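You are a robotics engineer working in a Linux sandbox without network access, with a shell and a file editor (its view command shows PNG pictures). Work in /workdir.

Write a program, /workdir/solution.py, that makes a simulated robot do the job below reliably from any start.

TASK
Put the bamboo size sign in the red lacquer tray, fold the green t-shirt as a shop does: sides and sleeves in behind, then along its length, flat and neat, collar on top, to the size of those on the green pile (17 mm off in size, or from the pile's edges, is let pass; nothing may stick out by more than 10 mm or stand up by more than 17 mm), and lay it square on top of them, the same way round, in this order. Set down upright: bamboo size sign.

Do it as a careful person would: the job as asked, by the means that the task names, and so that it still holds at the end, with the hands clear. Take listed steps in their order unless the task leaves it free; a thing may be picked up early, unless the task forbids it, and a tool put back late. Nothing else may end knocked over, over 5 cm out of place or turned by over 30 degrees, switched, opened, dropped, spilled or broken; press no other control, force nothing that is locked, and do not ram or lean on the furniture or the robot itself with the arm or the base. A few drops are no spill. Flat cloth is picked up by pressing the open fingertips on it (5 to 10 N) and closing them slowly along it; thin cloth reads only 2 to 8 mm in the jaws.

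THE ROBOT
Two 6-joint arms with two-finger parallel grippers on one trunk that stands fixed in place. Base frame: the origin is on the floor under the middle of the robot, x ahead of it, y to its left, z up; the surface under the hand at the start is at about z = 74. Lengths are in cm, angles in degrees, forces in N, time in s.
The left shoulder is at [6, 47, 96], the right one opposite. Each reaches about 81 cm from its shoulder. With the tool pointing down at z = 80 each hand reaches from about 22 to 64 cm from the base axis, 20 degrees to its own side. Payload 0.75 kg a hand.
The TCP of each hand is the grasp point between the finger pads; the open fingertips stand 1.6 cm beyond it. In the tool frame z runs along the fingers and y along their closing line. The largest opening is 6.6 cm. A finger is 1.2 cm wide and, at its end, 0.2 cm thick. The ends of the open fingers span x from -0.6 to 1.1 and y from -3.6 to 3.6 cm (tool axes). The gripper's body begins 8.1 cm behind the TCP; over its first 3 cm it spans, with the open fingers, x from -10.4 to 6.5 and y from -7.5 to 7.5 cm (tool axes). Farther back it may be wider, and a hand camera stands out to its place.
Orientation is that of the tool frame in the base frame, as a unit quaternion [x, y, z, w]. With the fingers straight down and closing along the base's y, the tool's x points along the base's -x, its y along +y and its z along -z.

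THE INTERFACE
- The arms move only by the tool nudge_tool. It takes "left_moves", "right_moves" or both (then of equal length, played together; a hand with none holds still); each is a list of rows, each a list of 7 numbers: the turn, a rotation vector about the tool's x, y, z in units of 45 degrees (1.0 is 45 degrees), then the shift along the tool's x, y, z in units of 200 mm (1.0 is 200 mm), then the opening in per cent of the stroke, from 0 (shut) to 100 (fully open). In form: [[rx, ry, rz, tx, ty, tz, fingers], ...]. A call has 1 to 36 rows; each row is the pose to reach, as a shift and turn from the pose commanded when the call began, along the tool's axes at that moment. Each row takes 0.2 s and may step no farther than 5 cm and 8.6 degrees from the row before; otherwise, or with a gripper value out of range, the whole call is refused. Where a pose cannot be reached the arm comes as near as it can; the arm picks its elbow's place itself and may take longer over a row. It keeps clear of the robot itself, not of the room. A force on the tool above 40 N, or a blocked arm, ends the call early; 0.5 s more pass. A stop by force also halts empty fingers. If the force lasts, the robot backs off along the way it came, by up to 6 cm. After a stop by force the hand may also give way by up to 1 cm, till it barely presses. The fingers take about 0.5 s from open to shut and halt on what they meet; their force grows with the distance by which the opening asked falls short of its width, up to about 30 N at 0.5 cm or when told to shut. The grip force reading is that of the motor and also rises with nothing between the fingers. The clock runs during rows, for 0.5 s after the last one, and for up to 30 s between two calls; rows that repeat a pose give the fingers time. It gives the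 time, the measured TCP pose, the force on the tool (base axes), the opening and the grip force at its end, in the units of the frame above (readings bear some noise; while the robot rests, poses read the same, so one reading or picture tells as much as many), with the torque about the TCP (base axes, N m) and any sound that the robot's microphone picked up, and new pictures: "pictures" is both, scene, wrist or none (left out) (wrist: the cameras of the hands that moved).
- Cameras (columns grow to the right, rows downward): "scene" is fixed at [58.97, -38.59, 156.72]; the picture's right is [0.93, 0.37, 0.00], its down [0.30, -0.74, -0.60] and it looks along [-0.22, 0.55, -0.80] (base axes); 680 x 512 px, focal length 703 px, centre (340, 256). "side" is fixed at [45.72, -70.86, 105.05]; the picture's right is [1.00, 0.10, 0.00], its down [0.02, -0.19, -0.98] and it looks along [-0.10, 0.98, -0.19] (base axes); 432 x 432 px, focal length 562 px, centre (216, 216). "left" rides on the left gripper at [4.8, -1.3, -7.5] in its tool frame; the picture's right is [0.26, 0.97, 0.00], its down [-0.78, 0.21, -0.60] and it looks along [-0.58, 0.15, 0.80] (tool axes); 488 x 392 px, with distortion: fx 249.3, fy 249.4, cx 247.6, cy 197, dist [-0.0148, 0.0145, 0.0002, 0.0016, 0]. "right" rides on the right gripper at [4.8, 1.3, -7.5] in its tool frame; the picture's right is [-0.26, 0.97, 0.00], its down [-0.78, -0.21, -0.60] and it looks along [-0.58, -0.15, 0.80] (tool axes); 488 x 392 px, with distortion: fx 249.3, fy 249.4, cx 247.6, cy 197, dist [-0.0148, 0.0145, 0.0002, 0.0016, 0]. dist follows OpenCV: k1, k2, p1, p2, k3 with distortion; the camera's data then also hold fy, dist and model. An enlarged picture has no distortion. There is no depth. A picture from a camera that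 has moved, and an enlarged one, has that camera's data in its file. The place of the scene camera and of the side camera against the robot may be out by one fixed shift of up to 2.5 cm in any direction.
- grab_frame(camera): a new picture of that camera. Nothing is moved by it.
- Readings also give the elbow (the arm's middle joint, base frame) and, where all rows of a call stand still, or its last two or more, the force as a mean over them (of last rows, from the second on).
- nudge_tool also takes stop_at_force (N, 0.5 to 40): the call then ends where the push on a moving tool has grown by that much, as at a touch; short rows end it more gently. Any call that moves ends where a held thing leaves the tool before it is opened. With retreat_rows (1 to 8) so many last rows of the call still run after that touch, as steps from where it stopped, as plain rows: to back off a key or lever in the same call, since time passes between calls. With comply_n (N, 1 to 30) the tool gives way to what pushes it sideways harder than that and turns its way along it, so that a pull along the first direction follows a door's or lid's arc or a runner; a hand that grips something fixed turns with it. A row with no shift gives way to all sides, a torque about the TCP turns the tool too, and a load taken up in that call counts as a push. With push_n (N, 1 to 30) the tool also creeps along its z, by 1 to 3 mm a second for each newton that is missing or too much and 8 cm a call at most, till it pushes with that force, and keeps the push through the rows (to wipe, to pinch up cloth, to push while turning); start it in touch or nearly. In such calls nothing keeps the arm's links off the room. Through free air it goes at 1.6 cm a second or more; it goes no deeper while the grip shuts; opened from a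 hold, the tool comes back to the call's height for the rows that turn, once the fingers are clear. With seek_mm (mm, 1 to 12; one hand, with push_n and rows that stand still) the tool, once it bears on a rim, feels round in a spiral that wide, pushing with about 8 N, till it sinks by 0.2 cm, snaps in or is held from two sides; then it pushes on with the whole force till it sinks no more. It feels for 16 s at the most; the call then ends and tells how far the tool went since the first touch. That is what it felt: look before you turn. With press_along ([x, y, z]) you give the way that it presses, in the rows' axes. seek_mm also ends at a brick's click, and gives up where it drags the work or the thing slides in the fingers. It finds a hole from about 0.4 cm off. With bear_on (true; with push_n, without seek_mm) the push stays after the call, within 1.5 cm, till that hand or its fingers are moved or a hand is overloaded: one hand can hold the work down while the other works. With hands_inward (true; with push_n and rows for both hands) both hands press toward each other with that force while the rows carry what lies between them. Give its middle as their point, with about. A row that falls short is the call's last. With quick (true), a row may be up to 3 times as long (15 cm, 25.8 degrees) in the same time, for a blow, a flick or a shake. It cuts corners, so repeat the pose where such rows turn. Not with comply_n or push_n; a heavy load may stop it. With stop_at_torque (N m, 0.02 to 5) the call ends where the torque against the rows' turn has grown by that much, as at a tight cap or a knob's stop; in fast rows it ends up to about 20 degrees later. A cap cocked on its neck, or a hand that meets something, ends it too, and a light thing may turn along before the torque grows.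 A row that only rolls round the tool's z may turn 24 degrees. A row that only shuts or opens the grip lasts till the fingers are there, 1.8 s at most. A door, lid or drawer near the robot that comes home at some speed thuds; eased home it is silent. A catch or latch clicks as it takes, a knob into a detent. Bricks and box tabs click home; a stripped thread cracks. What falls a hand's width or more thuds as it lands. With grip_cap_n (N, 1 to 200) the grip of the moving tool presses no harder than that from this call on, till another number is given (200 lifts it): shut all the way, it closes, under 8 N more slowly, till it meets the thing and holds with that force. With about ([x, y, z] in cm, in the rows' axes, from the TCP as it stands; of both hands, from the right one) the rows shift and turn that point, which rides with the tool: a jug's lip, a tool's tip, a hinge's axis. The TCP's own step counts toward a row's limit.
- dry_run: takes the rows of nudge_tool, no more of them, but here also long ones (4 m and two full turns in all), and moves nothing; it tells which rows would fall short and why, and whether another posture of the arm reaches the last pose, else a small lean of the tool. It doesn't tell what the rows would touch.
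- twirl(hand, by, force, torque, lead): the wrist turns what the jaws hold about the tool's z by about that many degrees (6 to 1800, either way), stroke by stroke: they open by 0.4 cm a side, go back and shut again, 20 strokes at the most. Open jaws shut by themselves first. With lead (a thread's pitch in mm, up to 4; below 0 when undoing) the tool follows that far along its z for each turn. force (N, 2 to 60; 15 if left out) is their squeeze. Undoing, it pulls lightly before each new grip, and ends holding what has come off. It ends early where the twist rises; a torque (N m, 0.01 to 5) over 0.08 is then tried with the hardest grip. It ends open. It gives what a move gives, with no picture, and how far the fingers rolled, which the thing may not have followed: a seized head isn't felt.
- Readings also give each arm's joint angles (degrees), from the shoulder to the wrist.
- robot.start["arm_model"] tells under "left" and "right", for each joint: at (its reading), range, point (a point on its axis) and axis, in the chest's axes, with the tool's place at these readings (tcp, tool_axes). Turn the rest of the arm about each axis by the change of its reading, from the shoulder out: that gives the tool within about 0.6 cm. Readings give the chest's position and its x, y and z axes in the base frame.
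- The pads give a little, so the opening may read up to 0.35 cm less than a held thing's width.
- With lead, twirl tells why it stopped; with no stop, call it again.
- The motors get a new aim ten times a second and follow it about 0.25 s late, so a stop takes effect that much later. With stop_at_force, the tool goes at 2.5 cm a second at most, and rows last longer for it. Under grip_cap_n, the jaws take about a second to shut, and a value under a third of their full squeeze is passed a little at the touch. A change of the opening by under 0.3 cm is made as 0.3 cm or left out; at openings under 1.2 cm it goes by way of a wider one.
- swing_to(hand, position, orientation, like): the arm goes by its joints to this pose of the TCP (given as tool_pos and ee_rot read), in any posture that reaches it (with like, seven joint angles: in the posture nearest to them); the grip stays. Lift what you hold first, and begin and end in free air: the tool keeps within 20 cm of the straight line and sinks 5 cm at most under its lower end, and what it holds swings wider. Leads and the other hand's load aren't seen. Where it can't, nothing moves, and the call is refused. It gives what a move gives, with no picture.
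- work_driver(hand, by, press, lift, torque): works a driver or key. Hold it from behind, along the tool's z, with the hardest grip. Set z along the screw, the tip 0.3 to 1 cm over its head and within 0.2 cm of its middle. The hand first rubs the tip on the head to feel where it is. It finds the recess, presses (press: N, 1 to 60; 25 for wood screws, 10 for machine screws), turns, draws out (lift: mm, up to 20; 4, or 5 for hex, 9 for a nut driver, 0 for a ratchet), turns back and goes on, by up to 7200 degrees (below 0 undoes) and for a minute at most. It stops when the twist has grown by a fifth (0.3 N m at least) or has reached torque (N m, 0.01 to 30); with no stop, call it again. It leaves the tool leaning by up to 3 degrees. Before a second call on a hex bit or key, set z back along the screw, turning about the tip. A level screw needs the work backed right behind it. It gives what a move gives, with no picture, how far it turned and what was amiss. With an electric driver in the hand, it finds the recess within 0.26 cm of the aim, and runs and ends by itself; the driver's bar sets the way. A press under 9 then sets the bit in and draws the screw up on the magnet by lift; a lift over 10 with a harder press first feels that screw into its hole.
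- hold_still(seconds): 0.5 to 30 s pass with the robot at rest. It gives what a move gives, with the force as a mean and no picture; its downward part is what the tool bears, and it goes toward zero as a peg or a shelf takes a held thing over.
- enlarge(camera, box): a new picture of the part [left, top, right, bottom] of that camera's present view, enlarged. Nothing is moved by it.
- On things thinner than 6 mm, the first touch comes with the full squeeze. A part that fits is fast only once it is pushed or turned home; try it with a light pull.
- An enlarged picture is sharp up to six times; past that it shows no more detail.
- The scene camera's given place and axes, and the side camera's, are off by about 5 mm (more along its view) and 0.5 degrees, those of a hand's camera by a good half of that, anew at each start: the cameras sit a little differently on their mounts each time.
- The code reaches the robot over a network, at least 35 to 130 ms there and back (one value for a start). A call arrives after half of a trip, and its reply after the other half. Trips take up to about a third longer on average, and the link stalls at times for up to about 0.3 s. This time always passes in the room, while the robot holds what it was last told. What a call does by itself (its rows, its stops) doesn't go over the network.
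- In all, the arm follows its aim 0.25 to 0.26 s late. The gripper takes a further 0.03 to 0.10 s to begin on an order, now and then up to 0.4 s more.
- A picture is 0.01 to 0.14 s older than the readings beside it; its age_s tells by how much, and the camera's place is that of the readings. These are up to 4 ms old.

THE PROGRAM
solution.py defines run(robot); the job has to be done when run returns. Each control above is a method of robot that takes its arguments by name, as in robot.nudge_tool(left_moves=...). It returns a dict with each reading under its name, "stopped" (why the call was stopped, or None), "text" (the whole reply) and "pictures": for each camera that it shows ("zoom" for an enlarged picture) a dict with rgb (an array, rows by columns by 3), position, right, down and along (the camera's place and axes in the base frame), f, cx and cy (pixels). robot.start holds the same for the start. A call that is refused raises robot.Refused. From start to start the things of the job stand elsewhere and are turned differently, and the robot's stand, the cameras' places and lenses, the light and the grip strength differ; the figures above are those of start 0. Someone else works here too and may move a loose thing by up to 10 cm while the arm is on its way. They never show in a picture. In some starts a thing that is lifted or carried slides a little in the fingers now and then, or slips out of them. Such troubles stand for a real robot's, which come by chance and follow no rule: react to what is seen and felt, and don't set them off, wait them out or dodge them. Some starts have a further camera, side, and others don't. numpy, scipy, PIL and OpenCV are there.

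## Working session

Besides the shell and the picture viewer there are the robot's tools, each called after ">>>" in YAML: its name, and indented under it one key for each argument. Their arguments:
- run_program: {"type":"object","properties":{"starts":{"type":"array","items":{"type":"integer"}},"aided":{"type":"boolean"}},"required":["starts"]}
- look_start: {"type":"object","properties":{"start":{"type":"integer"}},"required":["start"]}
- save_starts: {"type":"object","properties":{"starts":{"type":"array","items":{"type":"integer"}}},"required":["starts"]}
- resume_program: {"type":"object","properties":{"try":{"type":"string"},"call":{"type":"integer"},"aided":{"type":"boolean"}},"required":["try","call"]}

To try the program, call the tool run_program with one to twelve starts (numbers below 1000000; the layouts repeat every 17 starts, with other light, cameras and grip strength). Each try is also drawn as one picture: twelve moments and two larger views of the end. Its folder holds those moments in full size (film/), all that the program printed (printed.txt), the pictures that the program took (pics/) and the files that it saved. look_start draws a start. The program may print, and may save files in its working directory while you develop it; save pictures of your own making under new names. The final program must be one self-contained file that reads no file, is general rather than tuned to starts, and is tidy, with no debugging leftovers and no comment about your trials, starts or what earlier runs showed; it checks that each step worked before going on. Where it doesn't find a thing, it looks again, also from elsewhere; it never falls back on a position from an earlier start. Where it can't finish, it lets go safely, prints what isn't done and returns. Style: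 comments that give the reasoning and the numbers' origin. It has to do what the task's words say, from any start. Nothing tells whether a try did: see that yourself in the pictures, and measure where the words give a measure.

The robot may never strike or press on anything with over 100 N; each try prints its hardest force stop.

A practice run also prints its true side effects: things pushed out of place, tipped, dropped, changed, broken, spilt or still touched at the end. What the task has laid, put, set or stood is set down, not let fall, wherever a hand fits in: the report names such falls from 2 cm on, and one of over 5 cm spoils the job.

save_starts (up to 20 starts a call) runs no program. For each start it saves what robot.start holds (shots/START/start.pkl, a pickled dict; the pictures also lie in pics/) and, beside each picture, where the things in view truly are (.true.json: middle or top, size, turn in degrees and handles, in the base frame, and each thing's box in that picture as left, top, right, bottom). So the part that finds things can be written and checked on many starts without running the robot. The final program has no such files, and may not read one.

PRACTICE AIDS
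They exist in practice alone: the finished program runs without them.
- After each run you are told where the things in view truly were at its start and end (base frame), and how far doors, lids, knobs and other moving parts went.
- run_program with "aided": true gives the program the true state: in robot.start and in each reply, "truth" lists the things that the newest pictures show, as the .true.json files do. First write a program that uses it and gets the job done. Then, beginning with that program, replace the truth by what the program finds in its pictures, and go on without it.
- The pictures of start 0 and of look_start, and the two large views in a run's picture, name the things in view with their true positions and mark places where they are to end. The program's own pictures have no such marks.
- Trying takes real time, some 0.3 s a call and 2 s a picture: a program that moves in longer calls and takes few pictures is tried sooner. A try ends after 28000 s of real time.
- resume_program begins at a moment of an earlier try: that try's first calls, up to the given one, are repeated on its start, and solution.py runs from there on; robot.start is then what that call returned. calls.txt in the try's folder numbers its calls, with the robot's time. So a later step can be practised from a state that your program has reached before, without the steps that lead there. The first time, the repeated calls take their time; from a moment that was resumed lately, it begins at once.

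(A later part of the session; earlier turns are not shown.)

```bash
cd /workdir && cat p3_job.py
```

```text
# ---------------------------------------------------------------- the job

# From the first poses the two hand cameras together see the pile, the tray and all the work.
LOOKOUT = {"left": (vec(31, 39, 116), down(-90)), "right": (vec(40, -37, 114), down(78))}
SECOND_LOOKOUT = {"left": (vec(32, 30, 112), down(0)), "right": (vec(30, -14, 112), down(0))}

# By how many cm and degrees a camera is truly off its reading.
HAND_ERROR = (0.6, 2.5)
SCENE_ERROR = (1.3, 0.5)
KNOWN_ERROR = (0.05, 0.1)  # once it has been fitted at that very pose
MOVED_ERROR = (0.6, 1.8)   # once it has been fitted at another pose,
LASTING = vec(0, 0, 0, 0.3, 0.3, 0.8)  # where this share of its error stays: mostly the wrist's roll

LEAST_MATCH = 0.4          # a thing matches its own outline by 0.6 to 0.9
CLOSE = (1.2, 0.6, 0.3, 0.2)  # scales for a fit that begins within 2 cm

LAYER = 0.4                # thickness of the cloth
NECK = 43.8                # from the hem to the back of the neck
STRIP_WIDTH = FOLDED_WIDTH - 1.1  # between the fold lines; face up, the folds spread by the rest
HEM_WIDTH = STRIP_WIDTH - 1.5     # the hem half is narrower, so that it stays hidden

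# Two hands side by side on an edge that runs across. They lean, to keep their bodies apart.
HEM_TURNS = {"left": lean(32, -90) @ down(90), "right": lean(32, 90) @ down(-90)}
CREASE_TURNS = {"left": lean(12, -90) @ down(-90), "right": lean(28, 90) @ down(-90)}


def abreast(turns, half, offsets, origin, yaw, path):
    """Poses for both hands, `half` to each side of a path of (along `yaw`, up, lean) from `origin`."""
    return {hand: [(origin + about(UP, yaw) @ vec(along, side * half, up) + offsets[hand],
                    about(UP, yaw) @ lean(angle, 0) @ turns[hand]) for along, up, angle in path]
            for hand, side in SIDES.items()}


def raised(ways, hand, rises):
    """The ways with one hand aiming higher: while an upper arm has to rise, friction holds it back."""
    return {**ways, hand: [(tip + rise * UP, turn) for (tip, turn), rise in zip(ways[hand], rises)]}


class Job:
    def __init__(self, robot):
        self.robot, self.arms = robot, Arms(robot)
        self.grey, self.errors, self.views = {}, {}, {}
        self.mounts = dict.fromkeys(HANDS, np.zeros(3))
        self.pitches = {}   # how far each hand was last seen to be pitched off its reading
        self.shirt, self.tray, self.sign = flat_shirt(), tray_shape(), sign_shape(PILE_TOP)
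        self.pile = [folded_shirt(PILE_TOP), folded_shirt(PILE_TOP - 2.1)]
        self.middle = None  # x of the table's middle
        self.collar = None  # outline of the strip's collar end, with its origin at the neck
        self.home = None    # the pile's own place
        self.trail = {}     # the poses that what is held has come through
        self.tries = 0

    def attempt(self, step):
        for self.tries in range(3):
            try:
                return step()
            except Missed as miss:
                print(f"Trying again: {miss}.")
                note('MISSED', str(miss))
                self.put_back()
                self.look()
        self.tries += 1
        return step()

    def put_back(self):
        """Take what is held back the way it came, let go of it and lift the hands."""
        arms, trail, self.trail = self.arms, self.trail, {}
        if trail:
            arms.reach({hand: way[::-1] for hand, way in trail.items()}, speed=10)
        low = [hand for hand in HANDS if arms.tip(hand)[2] < TABLE + 15]
        if low:
            arms.move({hand: [(None, None, max(arms.opening[hand], arms.width(hand) + 2.5))] for hand in low})
            arms.shift(dict.fromkeys(low, 9 * UP))

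    # ------------------------------------------------------------ looking

    def view(self, camera, at_lookout=False):
        picture = self.robot.grab_frame(camera=camera)["pictures"][camera]
        grey = self.grey.setdefault(camera, table_colour(picture))
        pivot = self.arms.tip(camera) if camera in HANDS else vec(*picture["position"])
        if camera not in self.errors:
            return View(picture, grey, pivot, HAND_ERROR if camera in HANDS else SCENE_ERROR)
        if at_lookout or camera not in HANDS:
            return View(picture, grey, pivot, KNOWN_ERROR, self.errors[camera])
        turn = self.arms.pose(camera)[1]
        if not self.mounts[camera].any() and self.arms.width(camera) < 0.1:
            self.mounts[camera] = mount_error(picture, SIDES[camera], pivot, turn)
            note('mount', camera, self.mounts[camera])
        picture = {**picture, "position": picture["position"] + turn @ self.mounts[camera]}
        return View(picture, grey, pivot, MOVED_ERROR, LASTING * self.errors[camera])

    def look(self):
        arms = self.arms
        if apart(arms.tip("left"), arms.tip("right")) < 20:  # part before turning, or the hands' bodies meet
            arms.shift({hand: vec(0, 11 * side, 12) for hand, side in SIDES.items()}, speed=30, quick=True)
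        arms.travel({hand: [(*LOOKOUT[hand], STROKE)] for hand in HANDS}, hold=2)
        for hand in HANDS:
            if np.linalg.norm(arms.tip(hand) - LOOKOUT[hand][0]) > 1.8:  # more than sag and friction
                arms.settle(hand, *LOOKOUT[hand])
        self.views = {camera: self.view(camera, at_lookout=True) for camera in CAMERAS}

    def seen_by(self, cameras):
        return [self.views[camera] for camera in cameras]

    def find(self, name, shape, yaws, cameras=("left", "scene"), step=0.5):
        """Set the shape on the thing. If the last pictures don't show it, look from elsewhere."""
        match = search(self.seen_by(cameras), shape, yaws, step)
        note('find', name, match, shape.pose)
        if match < LEAST_MATCH:
            self.arms.travel({hand: [SECOND_LOOKOUT[hand]] for hand in HANDS}, hold=2)
            match = search([self.view(camera) for camera in cameras], shape, yaws, step)
            self.look()
        expect(match >= LEAST_MATCH, f"the {name} can't be found")

    def cloth(self, low, high):
        return cloth_outline(self.seen_by(HANDS), self.pile, TABLE + low, TABLE + high)

    def survey(self):
        """Find everything, and fit the cameras to it: the known outlines show how each is off."""
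        self.look()
        self.find("t-shirt", self.shirt, range(-40, 41, 5), CAMERAS, step=1)
        self.find("green pile", self.pile[0], range(-30, 31, 6))
        self.find("tray", self.tray, range(-180, 0, 10))
        self.pile[1].pose = self.pile[0].pose + (1, -0.7, -2)  # the lower shirt juts out by about this
        seen = adjust(self.seen_by(CAMERAS), [self.shirt, self.tray, *self.pile])
        note('seen', seen)
        expect(seen[0] > 0.5, "the t-shirt doesn't lie flat", Missed)
        for camera, view in self.views.items():
            view.expected, view.spread = view.error.copy(), np.repeat(KNOWN_ERROR, 3)
            self.errors[camera] = view.expected
        note('errors', *self.errors.values())
        note('poses', self.shirt.pose, self.tray.pose, *(p.pose for p in self.pile))
        # The pile's middle is 16 cm from the front of a table that is 55 cm deep.
        self.middle = self.pile[0].pose[0] + 11.2

    def hand_error(self, hand, shapes):
        """Where the fingertips truly are against the shapes, less where they are read."""
        view = self.view(hand)
        adjust([view], [], shapes, CLOSE)
        note('hand error', hand, view.error, [view.strays(shapes)], len(view.trace("green")[0]))
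        # If a fresh look has just shown the same, it is only the cloth's bulges that don't fit.
        expect(view.strays(shapes) < 0.85 or self.tries > 0, "the t-shirt has been moved", Missed)
        self.pitches[hand] = view.error[4]
        return at(view.error, 0)

    # ------------------------------------------------------------ holding

    def check_grip(self, hands, least, most):
        arms = self.arms
        expect(all(least < arms.width(hand) < most for hand in hands), "the jaws haven't got it", Missed)
        self.trail = {hand: [arms.pose(hand)] for hand in hands}

    def carry(self, ways, speed=12, exact=False, hold=0):
        """Carry what is held through (tip, turn) poses; `exact` makes up for the arms' present lag."""
        arms = self.arms
        if exact:
            lags = np.array([arms.lag(hand) for hand in ways])
            note('lag', *lags)
            lags[:, 1] = lags[:, 1].mean()  # the rest is the pull of the cloth between the hands
            ways = {hand: [(tip + lag, turn) for tip, turn in ways[hand]] for hand, lag in zip(ways, lags)}
        for _ in range(3):
            lead, way = next(iter(ways.items()))
            passed = len(way)
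            if not arms.reach(ways, speed=speed, hold=hold):
                # Cloth that settles in the jaws may stop a call; a pose out of reach is left out.
                nearest = np.argmin([np.linalg.norm(tip - arms.tip(lead)) for tip, _ in way])
                passed = nearest if arms.readings["stopped"] else nearest + 1
            for hand in ways:
                self.trail[hand] += ways[hand][:passed]
            expect(all(arms.width(hand) > 0.08 for hand in ways), "it has slipped out of the jaws", Missed)
            if passed == len(way):
                return
            ways = {hand: ways[hand][passed:] for hand in ways}
        raise Missed("the arms can't go that way")

    def let_go(self, wipes, opening=2.4):
        """Open, and leave along the cloth, so that the trailing finger lays the held bit flat."""
        self.trail = {}
        self.arms.move({hand: [(None, None, opening)] for hand in wipes})
        snap('side')
        self.arms.shift(wipes, speed=12)
        self.arms.shift(dict.fromkeys(wipes, vec(0.7, 0, 7)))  # a rising arm trails 0.7 cm toward the robot

    # ------------------------------------------------------------ the sign

    def find_sign(self):
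        """Find the sign, on the pile or lower down. Returns whether it is in the tray."""
        views = self.seen_by(CAMERAS)
        for foot in (PILE_TOP, TABLE + TRAY_FLOOR):
            self.sign = sign_shape(foot)
            self.find("sign", self.sign, range(-180, 0, 10))
            if all(abs(self.pile[0].local(self.sign.pose)) < (FOLDED_LENGTH / 2, FOLDED_WIDTH / 2)):
                break
        fallen = sign_shape(foot, SIGN_HEIGHT, SIGN_THICKNESS)
        fallen.pose = self.sign.pose.copy()
        misfits = []
        for shape in (self.sign, fallen):
            adjust(views, [shape])
            misfits.append(np.mean([view.strays([shape]) for view in views]))
        note('sign', foot, self.sign.pose, misfits, self.tray.local(self.sign.pose))
        expect(misfits[0] <= misfits[1], "the sign has fallen over")
        room = vec(TRAY_LENGTH - SIGN_LENGTH, TRAY_WIDTH - SIGN_THICKNESS) / 2
        return all(abs(self.tray.local(self.sign.pose)) < room)

    def plan_placing(self, angles=(20, 30, 40)):
        """The lean of the grip on the sign, and the sign's yaw and place in the tray.

        The hand leans in the sign's own plane, which keeps the pads flat on it, brings a far
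        tray within reach and keeps the hand's body off the wall behind it."""
        tray = self.tray
        yaw = wrap(tray.yaw + 90, 180) - 90
        # The wall is 28 cm behind the table's middle, and in any case behind the tray.
        behind = max((tray.points @ tray.axes().T)[:, 0].max() + tray.pose[0], self.middle + 25)
        choices = []
        for angle in angles:
            for twist in (0, 10, -10, 20, -20):
                for nearer in (0, 0.6, 1.2):
                    place = tray.point(z=TABLE + 3) - nearer * heading(yaw + 90)
                    turn = lean(angle, yaw + twist) @ down(yaw + twist)
                    body = (place - 9.7 * turn[:, 2])[0] + 7.5 * abs(turn[0, 1])
                    trouble = max(1.5 - spare_reach("left", place, turn), 0) + max(body - behind, 0)
                    choices.append((10 * trouble + nearer + abs(twist) / 12 + angle / 30, angle, yaw + twist, place))
        return min(choices, key=lambda choice: choice[0])[1:]

    def take_sign(self, angle):
        """Grip the sign a little under its middle and lift it; returns the grip's height over its foot."""
        arms, sign = self.arms, self.sign
        foot, yaw = sign.levels[0], wrap(sign.yaw + 90, 180) - 90
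        above = sign.point(z=PILE_TOP + 10.2) - 3.5 * heading(yaw)
        arms.travel({"left": [(above, lean(angle, yaw) @ down(yaw), STROKE)]}, hold=2)
        view = self.view("left")
        seen = adjust([view], [sign], self.pile, drift=(0.5, 0.5, 3))[0]
        note('sign near', seen, sign.pose, view.error)
        expect(seen > 0.6 and np.linalg.norm(view.error[:3]) < 1.5, "the sign has been moved", Missed)
        grip = sign.point(z=foot + 2.2) + 0.5 * heading(yaw) - at(view.error, 0)
        for height in (4.5, 0):
            arms.move({"left": [(grip + height * UP + arms.lag("left"),)]})
        arms.move({"left": [(None, None, 0)]}, hold=2)
        self.check_grip(["left"], SIGN_THICKNESS - 0.6, SIGN_THICKNESS + 0.4)
        tip, turn = arms.tip("left"), arms.aim["left"][1]
        self.carry({"left": [(tip + (PILE_TOP - foot + 2.8) * UP, turn)]})
        return tip[2] - foot

    def place_sign(self, angle, held):
        arms, tray = self.arms, self.tray

        def pose(foot, error=0):
            _, yaw, place = self.plan_placing([angle])
            return at(place, foot + held) + 0.5 * heading(yaw) - error, lean(angle, yaw) @ down(yaw)

        for _ in range(3):
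            self.carry({"left": [pose(PILE_TOP + 2.3)]}, hold=1)
            views = [self.view("left"), self.view("right", at_lookout=True), self.view("scene")]
            before = tray.pose.copy()
            seen = adjust(views, [tray], scales=CLOSE, drift=(1, 1, 3))[0]
            note('tray', seen, tray.pose, views[0].error, held)
            if seen < 0.6:
                expect(search(views, tray, range(-180, 0, 10)) > LEAST_MATCH, "the tray has been moved", Missed)
            elif apart(tray.pose, before) < 1.5:
                break
        else:
            raise Missed("the tray can't be made out")
        self.carry({"left": [pose(TABLE + TRAY_FLOOR + height, at(views[0].error, 0)) for height in (4, 1.3)]}, speed=8)
        arms.shift({"left": -1.3 * UP}, rows=4, hold=2, push_n=2)
        self.trail = {}
        arms.move({"left": [(None, None, 5.5)]})
        arms.shift({"left": 9 * UP})

    def move_sign(self):
        if self.tries:
            self.find_tray()
        if not self.find_sign():
            angle = self.plan_placing()[0]
            self.place_sign(angle, self.take_sign(angle))
            self.look()
            self.find_tray()
            expect(self.find_sign(), "the sign doesn't stand in the tray", Missed)

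    def find_tray(self):
        if adjust(self.seen_by(CAMERAS), [self.tray], scales=CLOSE, drift=(1, 1, 3))[0] < 0.7:
            self.find("tray", self.tray, range(-180, 0, 10))
< truncated lines 282-514 >
...of both."""
        self.find_strip()
        strip = self.shirt
        centre = strip.point(22.5)
        xs = np.minimum(centre[0], (np.inf, 46.8, 44, 43, 31))  # nearer by degrees, to stay within reach
        stages = [((180 - strip.yaw) * s, vec(np.interp(s, (0, 0.25, 0.5, 0.8, 1), xs),
                                              np.interp(s, (0, 0.4, 1), (centre[1], centre[1], -1.5)), TABLE))
                  for s in np.arange(1, 13) / 12]
        touches = {"left": strip.point(27, 2), "right": strip.point(3, -3)}
        self.slide(touches, {"left": 0, "right": 108}, centre, stages, 3 * LAYER)
        self.find_strip()
        expect(abs(strip.yaw - 180) < 10 and apart(strip.point(22.5), stages[-1][1]) < 5,
               "the t-shirt hasn't followed the hands", Missed)

    def fold_in_half(self):
        """Take the hem through both flaps, and turn the hem half over onto the sleeves."""
        arms, strip, collar, half = self.arms, self.shirt, self.collar, 5.7
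        offsets, aside = self.clamp_far_end(self.find_strip(), HEM_TURNS, half, depth=3,
                                            step=0.4, most=15, thickness=2 * LAYER)
        self.check_grip(HANDS, 0.15, 2)

        def along(*path):
            return abreast(HEM_TURNS, half + 0.3, offsets, collar.point(), wrap(collar.yaw - 180), path)

        # The collar hangs over the table's edge. Lifting the hem away from the robot draws the
        # neck to x = 27.5; 40 cm of cloth lie between it and the hands.
        slack = strip.point()[0] - 27.5
        collar.pose = at(strip.point(slack), strip.yaw)
        self.carry(along((slack - 1.5, 5, 2), (30, 12.5, 11)))
        self.carry(along((32.6, 16, 15)), exact=True)
        pulled_to = np.mean([arms.tip(hand) - offsets[hand] for hand in HANDS], 0)
        self.carry(along((26, 19, 12), (20.5, 20.3, 12), (15.5, 16.3, 6)), hold=2)
        # The strip may have swung on the way. Before the crease forms, see where the collar is.
        views = [self.view(camera) for camera in CAMERAS]
        adjust(views, [collar], self.pile, (2, *CLOSE), drift=(1.5, 2, 2.5))
        note('collar', 0, collar.pose, bearing(collar.point() - pulled_to) % 360, views[0].error, views[1].error, *offsets.values())
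        collar.pose[2] = bearing(collar.point() - pulled_to) % 360
        # The flap that fell by itself, now on the left, juts out farther than the one that was laid.
        error = at(views[0].error + views[1].error, 0) / 2
        offsets = {hand: aside - error + vec(0.25 * side, 0, 0) for hand, side in SIDES.items()}
        self.carry(along((13.7, 16, 9), (8.1, 12, 8), (5.6, 6.5, 5)), exact=True)
        snap('left', 'right', 'scene')
        self.carry(along((4.4, 3.0, 3)), speed=6, exact=True)
        self.let_go(dict.fromkeys(HANDS, 2.8 * heading(collar.yaw) + 1.0 * UP))
        strip.pose = at(collar.point(-21.3), collar.yaw)
        self.look()
        snap('side')
        self.find_packet()

    def find_packet(self):
        """Set the shirt's frame on the middle of the crease, and return the packet's outline."""
        packet, outline = self.shirt, self.cloth(0.6, 2.0)
        for _ in range(2):
            left, right = side_of(outline, packet, 90, 2.5, 17.5), side_of(outline, packet, -90, 2.5, 17.5)
            crease = side_of(outline, packet, 180, -7, 7)
            slant = np.degrees((np.diff(left - right)[0] / 15 + np.diff(crease)[0] / 14) / 3)
            packet.pose = at(packet.point(-crease.mean(), (left - right)[0] / 2), packet.yaw + slant)
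        note('packet', packet.pose, left, right, crease, packet.local(self.collar.pose))
        expect(abs((left + right).mean() - FOLDED_WIDTH) < 3.5, "the hem half hasn't come to lie on the other")
        return outline

    def packet_length(self):
        """From the crease to the collar's two tips, 5.2 cm to each side; hanging adds 0.9 cm."""
        along, across = self.shirt.local(self.cloth(0.4, 0.8).points).T
        tips = [along[(abs(across - 5.2 * side) < 2) & (abs(along - 22) < 3)] for side in (1, -1)]
        lengths = [np.percentile(tip, 90) + 0.9 if len(tip) else FOLDED_LENGTH for tip in tips]
        note('length', lengths)
        return np.clip(np.mean(lengths), FOLDED_LENGTH - 1, FOLDED_LENGTH + 1)

    # ------------------------------------------------------------ the pile

    def find_pile(self, others):
        """Fit the pile afresh, within 10 cm of where it should be."""
        views, top = self.seen_by(CAMERAS), self.pile[0].part()
        lay_along(top, cloth_outline(views, [], TABLE + 1, PILE_TOP - 0.6), reach=10, swing=12)
        for shirt in self.pile[::-1]:
            shirt.pose = shirt.pose + top.pose - self.pile[0].pose
        seen = adjust(views, self.pile, others, (1.5, 0.8, 0.4, 0.2), drift=(1.5, 1.5, 6))
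        note('pile', seen, *(p.pose for p in self.pile))
        expect(max(seen[:len(self.pile)]) > 0.25, "the green pile can't be made out", Missed)

    def push_pile(self, goal, within, bias, others):
        """Slide the whole pile sideways to the pose `goal`, with both open fingertips against its lowest
        shirt. Its side isn't straight, so the hand is turned by `bias` to keep it from turning."""
        arms, pile = self.arms, self.pile[0]
        step, across = goal - pile.pose, pile.local(goal)[1]
        if abs(across) < within:
            return
        toward = pile.yaw + 90 * np.sign(across)
        # The push goes through the middle of the two shirts, and clear of the table.
        middle = (pile.point() + self.pile[1].point()) / 2
        slant = np.clip(pile.local(goal)[0] / abs(across), -0.4, 0.4)
        lever = -(heading(toward) + slant * heading(pile.yaw)) * FOLDED_WIDTH / 2
        touch = at(middle + lever, TABLE + 1.35)
        turn, back = lean(26, toward) @ down(toward), -2.5 * heading(toward)
        arms.travel({"left": [(touch + back + 12 * UP, turn, STROKE)]})
        arms.move({"left": [(touch + back + 2 * UP,)]})
        touch = touch + arms.lag("left")
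        turn = about(UP, step[2] + bias - LASTING[5] * self.errors["left"][5]) @ turn
        # The hand comes down aslant, over what lies flat beside the pile. Then it rises a little,
        # or it would press the pile onto the table.
        end = touch + at(step, 0.2) + about(UP, step[2]) @ lever - lever
        arms.move({"left": [(touch + 0.4 * back,), (touch,), (end, turn)]}, speed=5)
        arms.move({"left": [(end + back,), (end + back + 12 * UP,)]}, speed=20)
        for shirt in self.pile:
            shirt.pose = shirt.pose + step
        self.look()
        self.find_pile(others)
        expect(abs(pile.local(goal)[1]) < within, "the pile hasn't slid far enough", Missed)

    def fetch_pile(self):
        """Bring the pile up to 4 cm from the packet, where the right hand reaches it. With its middle
        at x = 31.6 or more, it is clear of the robot's body."""
        packet = self.cloth(0.6, 2.0).part(lambda x, y: y < self.shirt.pose[1] + FOLDED_WIDTH / 2 + 2)
        self.find_pile([packet])
        if self.home is None:
            self.home = np.maximum(self.pile[0].pose, (31.6, -np.inf, -np.inf))
        nearer = np.clip(self.home[0] - 34, 0, 2.8)  # the table's edge is 4 cm away
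        self.push_pile(vec(self.home[0] - nearer, max(self.shirt.pose[1] + 22.7, 21), 0), 1.8, 0, [packet])

    def return_pile(self):
        if self.tries:
            self.find_pile([])
        if self.home is not None:
            self.push_pile(self.home, 2.8, -4, [])
        snap('side')

    def lay_on_pile(self):
        """Lift the packet by both ends of its crease, and draw it onto the pile over the far edge."""
        arms, pile, packet, half, depth = self.arms, self.pile[0], self.shirt, 7.2, 4.2
        outline = self.find_packet()
        hang, at_pile = self.packet_length() - depth, dict.fromkeys(HANDS, 0)
        # Over the pile, the right wrist is near the end of its roll and can't follow a turn to the right.
        turns = {**CREASE_TURNS, "right": about(UP, max(-pile.yaw - 1, 0)) @ CREASE_TURNS["right"]}

        def over_pile(*path):  # counted from the pile's far edge
            return abreast(turns, half, at_pile, pile.point(FOLDED_LENGTH / 2, 0, PILE_TOP), pile.yaw, path)

        # The packet will hide the pile, so the empty hands first see how they stand to it.
        at_pile = self.hover({hand: way[0] for hand, way in over_pile((-hang, 2, 0)).items()}, STROKE, outline)
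        # Turned like this, the fingers of both hands end 0.7 cm to the left of their TCP.
        at_packet, aside = self.clamp_far_end(outline, CREASE_TURNS, half, depth, to_right=0.7,
                                              step=1.3, most=28, thickness=12 * LAYER, force=5)
        # Both halves together read 0.7 to 1 cm; the upper one alone would let the packet fall open.
        self.check_grip(HANDS, 0.55 if self.tries < 2 else 0.15, 2.5)
        # If the packet hangs aslant or stretched, its sleeves slide out. So the hands part only as
        # far as they have closed in on shutting, and they keep their difference in height as read:
        # both grips are truly level now.
        left, right = (arms.tip(hand) - at_packet[hand] for hand in HANDS)
        half = np.clip(apart(left, right) / 2 + 0.7, half - 0.3, half + 0.2)
        for hand, side in SIDES.items():
            held = aside + side * np.clip((left[2] - right[2]) / 2, -0.6, 0.6) * UP
            at_packet[hand] += held
            at_pile[hand] += held + (0, -0.45, 0)  # it comes to lie this much left of where it is held
        lift = abreast(CREASE_TURNS, half, at_packet, packet.point(depth), wrap(packet.yaw - 180),
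                       ((-0.5, 4, -20), (-2, 13, -5), (-2, 20, 0), (-2, PILE_TOP - TABLE + hang + 4, 0)))
        across = over_pile((2.8, hang + 4, 30), (2.3, hang, 33))
        self.carry(raised({hand: lift[hand] + across[hand] for hand in HANDS}, "left", (0, 0, 0, 1.2, 1.4, 0)), speed=10)
        # The packet's end dips 3.5 cm behind the pile. The hands circle the pile's edge, so that it
        # combs the hem half flat under the rest, and then draw that end up over it.
        self.carry(over_pile((2.0, hang - 3.5, 33)), speed=10, exact=True)
        snap('side', 'scene')
        circle = over_pile(*[(*(hang - 3.4) * heading(angle)[:2], pitch)
                             for angle, pitch in ((96, 29), (112, 22), (134, 15), (152, 12))])
        self.carry(raised(circle, "right", (1.2, 1.4, 1, 0)), speed=8, exact=True)
        self.carry(over_pile((4.3 - hang, 3.8, 12)), speed=8, exact=True)
        snap('side', 'scene')
        self.carry(over_pile((3.3 - hang, 3.2, 6), (-hang, 2.2, -8)), speed=5, exact=True)
        snap('side', 'scene', 'left', 'right')
        # The right hand is at full stretch and sags, so it leaves more steeply, not to drag its corner along.
        self.let_go({"left": -3.2 * heading(pile.yaw) + 0.6 * UP, "right": -2.8 * heading(pile.yaw) + 2.1 * UP}, opening=3)
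        snap('side', 'scene')
        # A light pat flattens the two corners that were held.
        arms.reach(over_pile((-hang - 0.8, 6, -5)))
        arms.shift(dict.fromkeys(HANDS, -3 * UP), 2, rows=3, hold=5, push_n=4)
        arms.shift(dict.fromkeys(HANDS, vec(0.7, 0, 7)), speed=8)
        snap('left', 'right')
        self.look()
        snap('side')

    def shoulders_aside(self):
        """How far the laid shirt's shoulders lie to the left of the pile's."""
        view, pile = self.views["left"], self.pile[0]
        along, across = pile.local(cloth_outline([view], [], PILE_TOP + 1, PILE_TOP + 1.8).points).T
        sides = across[(abs(along - 6.5) < 3.5) & (abs(across) < FOLDED_WIDTH)]
        printed = pile.local(view.on_plane(view.holes("green"), PILE_TOP + 2.6))
        printed = printed[(abs(printed) < FOLDED_WIDTH / 2).all(1)]
        expect(len(sides) > 10 and len(printed) > 100, "the t-shirt doesn't lie face up on the pile")
        note('sides', np.percentile(sides, (93, 7)), printed.mean(0))
        # Each moves half as far as the shoulders: the print lies halfway to the crease, and on one
        # side the outline is the pile's own. With the shirt square, the two add up to 0.7 cm.
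        return np.percentile(sides, (7, 93)).mean() + printed[:, 1].mean() - 0.7

    def square_up(self):
        """The collar end may have swung aside as it was laid. Slide it back with the fingertips,
        which stay open: shut ones could catch a fold and lift it."""
        arms, pile = self.arms, self.pile[0]
        for _ in range(2):
            aside = self.shoulders_aside()
            note('aside', aside)
            if not 1.2 < abs(aside) < 6:
                return
            back = -np.sign(aside) * heading(pile.yaw + 90)
            touch = pile.point(4.5, aside, PILE_TOP + 3) + 4 * back  # near the leading side, so that it pulls
            arms.travel({"left": [(touch + 9 * UP, down(pile.yaw - 90), 4)]})
            arms.move({"left": [(touch + 1.5 * UP,)]})
            arms.shift({"left": at(touch - arms.tip("left"), -2.5)}, rows=3, hold=5, push_n=3)
            # The arm's lag and the cloth's stretch take up 0.6 cm.
            arms.shift({"left": (min(abs(aside), 3) + 0.6) * back}, rows=6, hold=1, push_n=3)
            arms.shift({"left": vec(0.7, 0, 7) - 0.5 * back}, speed=8)
            self.look()

    def check_pile(self):
        """The shirt has to show the outline of a folded one, square on the pile."""
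        pile, laid = self.pile[0], folded_shirt(PILE_TOP + 2.6)
        laid.pose = pile.pose.copy()
        seen = adjust(self.seen_by(CAMERAS), [laid], self.pile, (1.5, 0.8, 0.4, 0.3), drift=(2, 2, 6))[0]
        note('laid', seen, pile.local(laid.pose), laid.yaw - pile.yaw)
        self.pile.append(laid)
        expect(seen > 0.3 and all(abs(pile.local(laid.pose)) < 1.7), "the t-shirt doesn't lie square on the pile")


def run(robot):
    job = Job(robot)
    parts = {"put the sign in the tray": (job.survey, job.move_sign),
             "fold the t-shirt": (job.turn_shirt, job.fold_first_side, job.fold_second_side,
                                  job.turn_strip, job.fold_in_half),
             "lay the t-shirt square on the pile": (job.fetch_pile, job.lay_on_pile, job.square_up, job.check_pile)}
    undone = list(parts)
    try:
        for part, steps in parts.items():
            for step in steps:
                stage(job, step.__name__)
                job.attempt(step)
            undone.remove(part)
    except (Failed, robot.Refused) as reason:
        print(f"Not done: {', '.join(undone)}; {reason}.")
        note('FAILED', str(reason))
        with contextlib.suppress(Failed, robot.Refused):
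            job.put_back()
            job.look()
    try:
        stage(job, "return_pile")
        job.attempt(job.return_pile)
    except (Failed, robot.Refused) as reason:
        print(f"Not done: slide the pile back to its place; {reason}.")
        note('FAILED', str(reason))
```

```bash
cd /workdir && sed -n 280,520p p3_job.py
```

```text
        if adjust(self.seen_by(CAMERAS), [self.tray], scales=CLOSE, drift=(1, 1, 3))[0] < 0.7:
            self.find("tray", self.tray, range(-180, 0, 10))
            adjust(self.seen_by(CAMERAS), [self.tray])

    # ------------------------------------------------------------ handling cloth

    def hover(self, grips, opening, outline, height=2.5):
        """Bring the hands over their grips (tip, turn), and fit their cameras to the cloth's outline.
        Returns for each hand what has to be added to a true place to get its reading."""
        arms = self.arms
        grips = {hand: arms.within_reach(hand, *grip) for hand, grip in grips.items()}
        arms.travel({hand: [(tip + (height + 7) * UP, turn, opening)] for hand, (tip, turn) in grips.items()})
        arms.move({hand: [(tip + height * UP, turn)] for hand, (tip, turn) in grips.items()}, hold=1)
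        expect(all(apart(arms.tip(hand), grips[hand][0]) < 3 for hand in grips), "the t-shirt is out of reach")
        return {hand: -self.hand_error(hand, [outline, *self.pile]) for hand in grips}

    def press(self, tips, force):
        """From a hover, go over the places `tips` (as read) and press down."""
        arms = self.arms
        # The last 1.2 cm are crept along the fingers, which may lean.
        fingers = {hand: arms.aim[hand][1][:, 2] for hand in tips}
        steps = {hand: at(tip - arms.tip(hand) + 1.2 * fingers[hand] / fingers[hand][2], -1.8)
                 for hand, tip in tips.items()}
        arms.shift(steps, rows=2, hold=3 + force, push_n=force)

    def shut(self, ways, force, rows):
        self.arms.move(ways, rows=rows, push_n=force)
        self.arms.move({hand: [(None, None, 0)] for hand in ways})  # gives the jaws time

    def pinch(self, grips, outline):
        """Pinch up a ridge of the flat shirt. Its front and back together read 0.3 to 0.45 cm
        in the jaws, the front alone 0.2 to 0.27."""
        arms = self.arms
        offsets, empty = self.hover(grips, 3.6, outline), HANDS
        # Fingertips that are a degree out of level take the front alone. The wrists give by 0.4.
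        arms.move({hand: [(None, lean(self.pitches[hand] - 0.4, 0) @ arms.aim[hand][1])] for hand in HANDS})
        # Each further try is wider and harder, and on fresh cloth a little along the ridge.
        for opening, force, aside in ((3.6, 7, 0), (4.0, 8, -1.3), (4.4, 9, 1), (4.4, 10, -2.4)):
            if aside:
                arms.shift(dict.fromkeys(empty, -2.3 * UP))
                arms.move({hand: [(None, None, opening)] for hand in empty})
                arms.shift(dict.fromkeys(empty, 3.8 * UP))
            self.press({hand: grips[hand][0] + offsets[hand] + aside * grips[hand][1][:, 0] for hand in empty}, force)
            self.shut({hand: [(arms.aim[hand][0] - 0.1 * UP, None, 0)] for hand in empty}, force, rows=5)
            # The table's friction can halt the jaws early, so they are read once they are off it.
            arms.shift(dict.fromkeys(empty, 2.5 * UP), hold=2)
            empty = [hand for hand in HANDS if arms.width(hand) < 0.28]
            if not empty:
                break
        self.check_grip(HANDS, 0.25 if self.tries < 2 else 0.12, 1.5)

    def clamp(self, edges, outline, depth, step, most, thickness=LAYER, force=4):
        """Take edges (point, outward bearing, hand's turn) flat between the pads.

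        One fingertip presses on the cloth `depth` inside the edge and stays there. The other
        slides in along the table and turns the edge up; the hand leans, by `most` degrees at most,
        to keep that one lower by `step`. Unlike a pinched ridge, this leaves no doubled cloth."""
        arms = self.arms
        opening = min(depth + 2.2, STROKE)

        def pose(hand, share):
            point, out, turn = edges[hand]
            half = opening * (1 - share) / 2
            angle = min(np.arctan2(step, 2 * half), np.radians(most))
            tip = at(point + (half * np.cos(angle) - depth) * heading(out), TABLE + half * np.sin(angle))
            return arms.within_reach(hand, tip, lean(np.degrees(angle), out + 180) @ turn)

        grips = {hand: pose(hand, 0) for hand in edges}
        offsets = self.hover(grips, opening, outline, height=2.3 + thickness / 2)
        self.press({hand: grips[hand][0] + offsets[hand] for hand in edges}, force)
        ways = {hand: [] for hand in edges}
        for hand, way in ways.items():
            # The arm trails its aim by half a centimetre.
            start = arms.aim[hand][0] - grips[hand][0] - 0.5 * heading(edges[hand][1])
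            for share in np.arange(1, 7) / 6:
                tip, turn = pose(hand, share)
                way.append((start + tip, turn, opening * (1 - share)))
        self.shut(ways, force, rows=1)
        snap(*edges)
        return offsets

    def clamp_far_end(self, outline, turns, half, depth, to_right=0, **options):
        """Clamp the end at which the shirt's frame lies, squarely and `half` to each side. Returns the
        hands' offsets, and how far to one side of its middle the two grips have come to be."""
        frame, ahead = self.shirt, wrap(self.shirt.yaw - 180)
        offsets = self.clamp({hand: (frame.point(0, to_right - side * half), ahead, about(UP, ahead) @ turns[hand])
                              for hand, side in SIDES.items()}, outline, depth, **options)
        grips = {hand: frame.local(self.arms.tip(hand) - offsets[hand]) for hand in HANDS}
        note('grips', *grips.values())
        return offsets, vec(0, -(grips["left"][1] + grips["right"][1]) / 2, 0)

    def slide(self, touches, yaws, centre, stages, thickness):
        """Turn and shift the cloth on the table with the shut fingertips pressed on it.

        `stages` lists the turn so far and where `centre` then is; the hands end at `yaws`."""
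        arms, whole = self.arms, stages[-1][0]
        self.hover({hand: (touches[hand] + thickness * UP, down(yaws[hand] - whole)) for hand in HANDS},
                   0, self.cloth(0.3, 0.8 * thickness), height=2)
        self.press(touches, 3)
        between = (touches["left"] + touches["right"]) / 2
        ways = {}
        for hand, touch in touches.items():
            # The hands aim 0.8 cm farther apart each, or their lag would push up a wrinkle.
            arm = touch - centre + 0.8 * heading(bearing(touch - between))
            ways[hand] = [(at(place + about(UP, angle) @ arm, arms.aim[hand][0][2]), down(yaws[hand] - whole + angle))
                          for angle, place in stages]
        arms.reach(ways, rows=2, push_n=3)
        arms.shift(dict.fromkeys(HANDS, 6 * UP), speed=20)
        self.look()

    # ------------------------------------------------------------ folding

    def find_shirt(self):
        self.find("t-shirt", self.shirt, range(-40, 121, 5), HANDS, step=1)
        seen = adjust(self.seen_by(HANDS), [self.shirt], self.pile)[0]
        note('shirt', seen, self.shirt.pose)
        expect(seen > 0.4, "the t-shirt doesn't lie flat")

    def shirt_part(self, wanted):
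        """Fit one part of the flat outline alone: a wrinkle elsewhere then doesn't matter."""
        part = self.shirt.part(wanted)
        lay_along(part, self.cloth(0.25, 0.25))
        seen = adjust(self.seen_by(HANDS), [part], self.pile, CLOSE, drift=(2, 2, 5))[0]
        note('part', part.pose, seen)
        expect(seen > 0.4, "the t-shirt doesn't lie flat")
        return part

    def turn_shirt(self):
        """Slide the flat shirt round till its collar points left."""
        self.find_shirt()
        shirt, middle = self.shirt, self.middle
        self.arms.wall = middle + 25.7  # unlike the sign, cloth doesn't mind a hand that leans more
        centre = shirt.point(NECK / 2 + 0.6)
        # The left hand takes the shoulder, or as near to it as it reaches with a small lean.
        along = next((a for a in range(36, 16, -1) if apart(shirt.point(a, 16), SHOULDER["left"]) < 71.5), 16)
        touches = {"left": shirt.point(along, min(16, middle - 26)), "right": shirt.point(8, -10)}
        # The shirt first moves right, so that its sleeve passes the pile.
        aside = min(centre[1], -11.5)
        stages = [((90 - shirt.yaw) * s, vec(np.interp(s, (0, 0.25, 0.6, 1), (centre[0], middle, middle - 1, middle)),
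                                             np.interp(s, (0, 0.13, 0.5, 1), (centre[1], aside, aside, -8)), TABLE))
                  for s in np.arange(1, 13) / 12]
        self.slide(touches, {"left": 20, "right": 110}, centre, stages, LAYER)
        self.find_shirt()
        expect(abs(shirt.yaw - 90) < 12 and apart(shirt.point(NECK / 2), stages[-1][1]) < 6,
               "the t-shirt hasn't followed the hands", Missed)

    def fold_first_side(self):
        """Lift the shirt by the near fold line and lay it on its face, away from the robot."""
        arms = self.arms
        if self.tries:
            self.find_shirt()
        top = self.shirt_part(lambda along, across: (along > 29) & (across > -8))
        hem = self.shirt_part(lambda along, across: (along < 9) & (across > -17))
        # The folded edge comes to lie 1.25 and 0.6 cm inside the pinches: the bend takes this much.
        points = {"left": top.point(39, STRIP_WIDTH / 2 + 1.25), "right": hem.point(3.5, HEM_WIDTH / 2 + 0.6)}
        turns = {"left": down(top.yaw - 180), "right": down(hem.yaw)}
        self.pinch({hand: (points[hand] + LAYER * UP, turns[hand]) for hand in HANDS}, self.cloth(0.25, 0.25))
        # The hands aim 2.3 cm wider than they hold, which the soft arms turn into a light pull.
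        ys = {"left": 11, "right": 11 - 2.3 - apart(arms.tip("left"), arms.tip("right"))}

        def pose(hand, x, height, angle=0):
            return vec(x, ys[hand], TABLE + height), lean(angle, 0) @ down(-90 * SIDES[hand])

        # The cloth hangs 36 cm. The way down keeps it taut, so that it is drawn flat as it lands.
        self.carry({hand: [(at(arms.aim[hand][0], TABLE + 4), down(-90 * SIDES[hand])), pose(hand, points[hand][0], 17),
                           pose(hand, 29, 32), pose(hand, 23.5, 39)] for hand in HANDS}, speed=18)
        path = ((25, 36), (31.5, 28.5), (39, 23.5), (47.5, 17, 2.5), (54.5, 9.5, 9.5), (58.5, 4, 13.5), (61, 1.5, 16))
        self.carry({hand: [pose(hand, *place) for place in path] for hand in HANDS}, speed=14)
        self.trail = {}
        arms.move({hand: [(None, None, 2.4)] for hand in HANDS})
        snap('side')
        arms.reach({hand: [pose(hand, 63.5, 2.4, 32), pose(hand, 63, 9, 32)] for hand in HANDS}, speed=12)
        self.shirt.pose = vec(62 - STRIP_WIDTH / 2, ys["right"] - 3.2, 90)
        self.look()

    def fold_second_side(self):
        """Fold the near side over, by its cuff and its hem corner, to the pile's width."""
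        sleeve = self.shirt_part(lambda along, across: across > 17)
        body = self.shirt_part(lambda along, across: (along < 23) & (across > 0))
        far = side_of(self.cloth(0.6, 1.1), body, -90, 1, 41)
        note('far', far)
        expect(all(abs(far - STRIP_WIDTH / 2) < 4.5), "the first side hasn't come to lie on its fold line")
        fold = [body.point(along, across) for along, across in zip((1, 41), vec(HEM_WIDTH, STRIP_WIDTH) - far)]
        axis = bearing(fold[1] - fold[0])
        over, depth = heading(axis - 90), 2.4
        # The cuff slants, so that hand is turned by 20 degrees; the fold mirrors this.
        edges = {"left": (sleeve.point(32.3, 25.15), sleeve.yaw + 110, down(sleeve.yaw - 160)),
                 "right": (body.point(2.2, 16.55), body.yaw + 90, down(body.yaw))}
        offsets = self.clamp(edges, self.cloth(0.3, 0.4), depth, step=0.65, most=8)
        self.check_grip(HANDS, 0.1, 1.5)
        # How each hand ends: its lean, its height (the cuff lands on six layers, the hem on two),
        # and how far it goes beyond the grip's mirror image.
        endings = {"left": (35, 2.4, -0.7), "right": (45, 1.7, 1.2)}
        ways, wipes = {}, {}
        for hand, (point, out, turn) in edges.items():
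            angle, height, more = endings[hand]
            start = point - depth * heading(out)
            radius = (fold[0] - start) @ over
            twist = -2 * wrap(out - axis - 90)
            # The arc is flattened to 0.6 of its radius, so that it doesn't lift the body. The hand's
            # offset holds only for the posture in which it was seen.
            ways[hand] = [(start + (1 - s) * offsets[hand] + over * (radius + more / 2) * (1 - np.cos(np.pi * s))
                           + UP * (0.6 * radius * np.sin(np.pi * s) + 0.8 + (height - 0.8) * s),
                           about(UP, twist * s) @ lean(8 - (8 + angle) * s, out + 180) @ turn) for s in np.arange(1, 9) / 8]
            wipes[hand] = 3.5 * heading(out + 180 + twist) + 0.3 * UP
        self.carry({hand: way[:6] for hand, way in ways.items()}, speed=14)
        self.carry({hand: way[6:] for hand, way in ways.items()}, exact=True)
        note('ends', *(self.arms.tip(h) - ways[h][-1][0] for h in HANDS))
        self.let_go(wipes)
        self.look()
        snap('side')
        outline = self.find_strip()
        # The neck lies 1.1 cm nearer to the hem than on the flat shirt.
        self.collar = outline.fixed_to(at(self.shirt.point(NECK - 1.1), self.shirt.yaw)).part(
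            lambda along, across: (abs(along + 1) < 7) & (abs(across) < 13))

    def find_strip(self):
        """Set the shirt's frame on the folded strip, and return its outline."""
        strip = Shape.polygon("green", [(a + NECK / 2, b) for a, b in rectangle(NECK, STRIP_WIDTH)], [TABLE + 0.6])
        self.find("t-shirt with its sides folded in", strip, range(70, 201, 5), HANDS, step=1)
        outline = self.cloth(0.4, 1.0)
        for _ in range(2):
            left, right = side_of(outline, strip, 90, 1, 41), side_of(outline, strip, -90, 1, 41)
            ends = [strip.point(along, across) for along, across in zip((1, 41), (left - right) / 2)]
            yaw = bearing(ends[1] - ends[0])
            hem = side_of(outline, strip, 180, -7, 7).mean()
            strip.pose = at(ends[0] - (1 + hem) * heading(yaw), strip.yaw + wrap(yaw - strip.yaw))
        self.shirt.pose = strip.pose
        note('strip', strip.pose, left + right)
        expect(all(abs(left + right - (HEM_WIDTH, STRIP_WIDTH)) < 4), "the sides haven't folded to the pile's width")
        return outline

    def turn_strip(self):
        """Slide the strip round till it lies between the arms, its collar toward the robot and
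        its hem, at x = 53.5, within reach of both."""
        self.find_strip()
        strip = self.shirt
        centre = strip.point(22.5)
        xs = np.minimum(centre[0], (np.inf, 46.8, 44, 43, 31))  # nearer by degrees, to stay within reach
        stages = [((180 - strip.yaw) * s, vec(np.interp(s, (0, 0.25, 0.5, 0.8, 1), xs),
                                              np.interp(s, (0, 0.4, 1), (centre[1], centre[1], -1.5)), TABLE))
```

```bash
cd /workdir && ls old | tail -20; ls runs | tail -10; cat endf.py; cat endtruth.py | head -30; for f in old/*024* old/*023* old/*025*; do echo $f; grep -n "STRIP_WIDTH\|HEM_WIDTH" $f; done
```

```text
p3_job_011.py
p3_job_012.py
p3_job_013.py
p3_job_014.py
p3_job_015.py
p3_job_016.py
p3_job_017.py
p3_job_018.py
p3_job_019.py
p3_job_020.py
p3_job_021.py
p3_job_022.py
p3_job_023.py
p3_job_023b.py
p3_job_024.py
p3_job_025.py
t1.py
t2.py
t4.py
var_023.py
026_start1023
026_start1024
026_start1026
026_start1027
026_start1028
026_start1029
026_start1030
026_start1032
026_start1033
026_start1036
"""python3 endf.py RUN cols cams [starts] : ends of final-file runs, rectified in the true pile frame"""
from rl import *
from endtruth import E
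import json
run=int(sys.argv[1]); ims=[]; s=float(os.environ.get('S',14)); Z=float(os.environ.get('Z',79.5))
def pic(f):
    c=json.load(open(f[:-3]+'json')); c={k:np.array(v) if isinstance(v,list) else v for k,v in c.items()}; c['rgb']=np.array(Image.open(f).convert('RGB')); return c
def views(i):
    d=f'runs/{run:03}_start{i}/pics'; F={c:sorted(glob.glob(f'{d}/*_{c}.png')) for c in CAMERAS}
    piv={'left':vec(31,39,116),'right':vec(40,-37,114)}; V={}; G={}
    for c in CAMERAS:
        p=pic(F[c][1]); G[c]=table_colour(p); V[c]=View(p,G[c],piv.get(c,p['position']),(.6,2.5) if c in HANDS else (1.3,.5))
    adjust(list(V.values()),[],true_shapes(truth(i%17)))
    return {c:View(pic(F[c][-1]),G[c],V[c].pivot,(.03,.05),V[c].error) for c in CAMERAS}
for i in list(map(int,sys.argv[4:])) or starts(run):
    pl=Shape('green',np.zeros((1,2)),0,[0],vec(*E[i][0])+(0,0,90)); V=views(i)
    a,b=pl.local(cloth_outline([V['left']],[],79.2,79.7).points).T; k=(abs(a)<16)&(abs(b)<14); a,b=a[k],b[k]
    print(i,'neck',pl.local(vec(*E[i][1])).round(1),'hem',*pl.local(np.array(E[i][2])).round(1),'mid',pl.local(vec(*E[i][3])).round(1),'outline along',np.percentile(a,(1,99.5)).round(1),'across',np.percentile(b,(1,99)).round(1))
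    for c in sys.argv[3].split(','):
        v=V[c]; o,ax=v.camera(); cam={**v.picture,'position':o,'right':ax[:,0],'down':ax[:,1],'along':ax[:,2]}
        A,B=np.meshgrid(np.arange(15,-15,-1/s),np.arange(13,-13,-1/s),indexing='ij'); y=pl.yaw
        uv=(project(cam,at(pl.pose,Z)+A[...,None]*heading(y)+B[...,None]*heading(y+90))-.5).astype(np.float32)
        im=cv2.remap(cam['rgb'],uv[...,0],uv[...,1],cv2.INTER_CUBIC); g=np.median(im[100:-100,100:-100,1]); im=np.clip((im-.3*g)*170/(.7*g),0,255).astype(np.uint8)
        for m,col in ((0,(255,0,0)),(1.7,(255,255,0)),(-1.7,(255,255,0))):
            cv2.rectangle(im,(int((13-9.45-m)*s),int((15-11.45-m)*s)),(int((13+9.45+m)*s),int((15+11.45+m)*s)),col,1)
        ims.append(label(im,f'{i} {c}'))
grid(ims,int(sys.argv[2]))
# start: (top pile shirt x, y, turn), neck, hem corners, middle
E={1020:((33.7,31.4,-88),(43.4,30.8),((42.6,39.8),(41.6,27.6)),(32.0,31.3)),
1022:((32.8,34.7,-82),(42.6,36.8),((40.2,39.4),(41.4,31.4)),(31.4,35.2)),
1023:((34.4,32.3,-92),(45.1,32.4),((44.3,40.3),(44.0,27.6)),(33.7,32.8)),
1024:((33.7,30.3,-92),(43.8,30.5),((42.4,33.2),(41.8,26.3)),(32.3,30.7)),
1026:((33.9,32.1,-86),(44.4,33.2),((42.6,37.8),(43.1,28.8)),(32.8,32.7)),
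1027:((34.2,31.1,-99),(43.9,27.4),((45.1,36.8),(41.8,24.9)),(33.0,31.2)),
1028:((30.4,31.9,-89),(41.3,31.8),((38.6,33.0),(38.8,26.5)),(29.6,31.5)),
1029:((33.6,29.5,-94),(42.7,28.2),((42.4,33.3),(40.2,24.7)),(31.6,30.0)),
1030:((36.9,29.1,-84),(47.0,29.6),((44.7,32.8),(44.7,26.5)),(35.4,28.6)),
1032:((37.9,30.5,-89),(48.3,30.0),((45.2,31.4),(45.9,25.5)),(36.4,30.2)),
1033:((33.6,30.2,-90),(44.1,29.8),((41.5,32.9),(40.9,24.5)),(32.1,29.9)),
1036:((38.7,31.3,-97),(48.5,30.4),((47.0,33.0),(45.5,26.9)),(36.7,31.1)),
}
old/p3_job_024.py
19:STRIP_WIDTH = FOLDED_WIDTH - 1.4  # between the fold lines; face up, the folds spread by the rest
20:HEM_WIDTH = STRIP_WIDTH - 1.6     # the hem half is narrower, so that it stays hidden
423:        points = {"left": top.point(39, STRIP_WIDTH / 2 + 1.25), "right": hem.point(3.5, HEM_WIDTH / 2 + 0.6)}
441:        self.shirt.pose = vec(62 - STRIP_WIDTH / 2, ys["right"] - 3.2, 90)
450:        expect(all(abs(far - STRIP_WIDTH / 2) < 4.5), "the first side hasn't come to lie on its fold line")
451:        fold = [body.point(along, across) for along, across in zip((1, 41), vec(HEM_WIDTH, STRIP_WIDTH) - far)]
487:        strip = Shape.polygon("green", [(a + NECK / 2, b) for a, b in rectangle(NECK, STRIP_WIDTH)], [TABLE + 0.6])
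498:        expect(all(abs(left + right - (HEM_WIDTH, STRIP_WIDTH)) < 4), "the sides haven't folded to the pile's width")
old/p3_job_023.py
19:STRIP_WIDTH = FOLDED_WIDTH - 1.1  # between the fold lines; face up, the folds spread by the rest
20:HEM_WIDTH = STRIP_WIDTH - 1.3     # the hem half is narrower, so that it stays hidden
423:        points = {"left": top.point(39, STRIP_WIDTH / 2 + 1.25), "right": hem.point(3.5, HEM_WIDTH / 2 + 0.6)}
441:        self.shirt.pose = vec(62 - STRIP_WIDTH / 2, ys["right"] - 3.2, 90)
450:        expect(all(abs(far - STRIP_WIDTH / 2) < 4.5), "the first side hasn't come to lie on its fold line")
451:        far[1] -= np.clip(0.7 * (far[1] - STRIP_WIDTH / 2), -0.5, 0.5)  # this much is only the sleeve's bulge
452:        fold = [body.point(along, across) for along, across in zip((1, 41), vec(HEM_WIDTH, STRIP_WIDTH) - far)]
487:        strip = Shape.polygon("green", [(a + NECK / 2, b) for a, b in rectangle(NECK, STRIP_WIDTH)], [TABLE + 0.6])
498:        expect(all(abs(left + right - (HEM_WIDTH, STRIP_WIDTH)) < 4), "the sides haven't folded to the pile's width")
old/p3_job_023b.py
19:STRIP_WIDTH = FOLDED_WIDTH - 1.1  # between the fold lines; face up, the folds spread by the rest
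20:HEM_WIDTH = STRIP_WIDTH - 1.3     # the hem half is narrower, so that it stays hidden
423:        points = {"left": top.point(39, STRIP_WIDTH / 2 + 1.25), "right": hem.point(3.5, HEM_WIDTH / 2 + 0.6)}
441:        self.shirt.pose = vec(62 - STRIP_WIDTH / 2, ys["right"] - 3.2, 90)
450:        expect(all(abs(far - STRIP_WIDTH / 2) < 4.5), "the first side hasn't come to lie on its fold line")
451:        far[1] -= np.clip(0.7 * (far[1] - STRIP_WIDTH / 2), -0.5, 0.5)  # this much is only the sleeve's bulge
452:        fold = [body.point(along, across) for along, across in zip((1, 41), vec(HEM_WIDTH, STRIP_WIDTH) - far)]
487:        strip = Shape.polygon("green", [(a + NECK / 2, b) for a, b in rectangle(NECK, STRIP_WIDTH)], [TABLE + 0.6])
498:        expect(all(abs(left + right - (HEM_WIDTH, STRIP_WIDTH)) < 4), "the sides haven't folded to the pile's width")
old/var_023.py
old/p3_job_025.py
19:STRIP_WIDTH = FOLDED_WIDTH - 1.1  # between the fold lines; face up, the folds spread by the rest
20:HEM_WIDTH = STRIP_WIDTH - 1.4     # the hem half is narrower, so that it stays hidden
427:        points = {"left": top.point(39, STRIP_WIDTH / 2 + 1.25), "right": hem.point(3.5, HEM_WIDTH / 2 + 0.6)}
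445:        self.shirt.pose = vec(62 - STRIP_WIDTH / 2, ys["right"] - 3.2, 90)
454:        expect(all(abs(far - STRIP_WIDTH / 2) < 4.5), "the first side hasn't come to lie on its fold line")
455:        fold = [body.point(along, across) for along, across in zip((1, 41), vec(HEM_WIDTH, STRIP_WIDTH) - far)]
491:        strip = Shape.polygon("green", [(a + NECK / 2, b) for a, b in rectangle(NECK, STRIP_WIDTH)], [TABLE + 0.6])
502:        expect(all(abs(left + right - (HEM_WIDTH, STRIP_WIDTH)) < 4), "the sides haven't folded to the pile's width")
```

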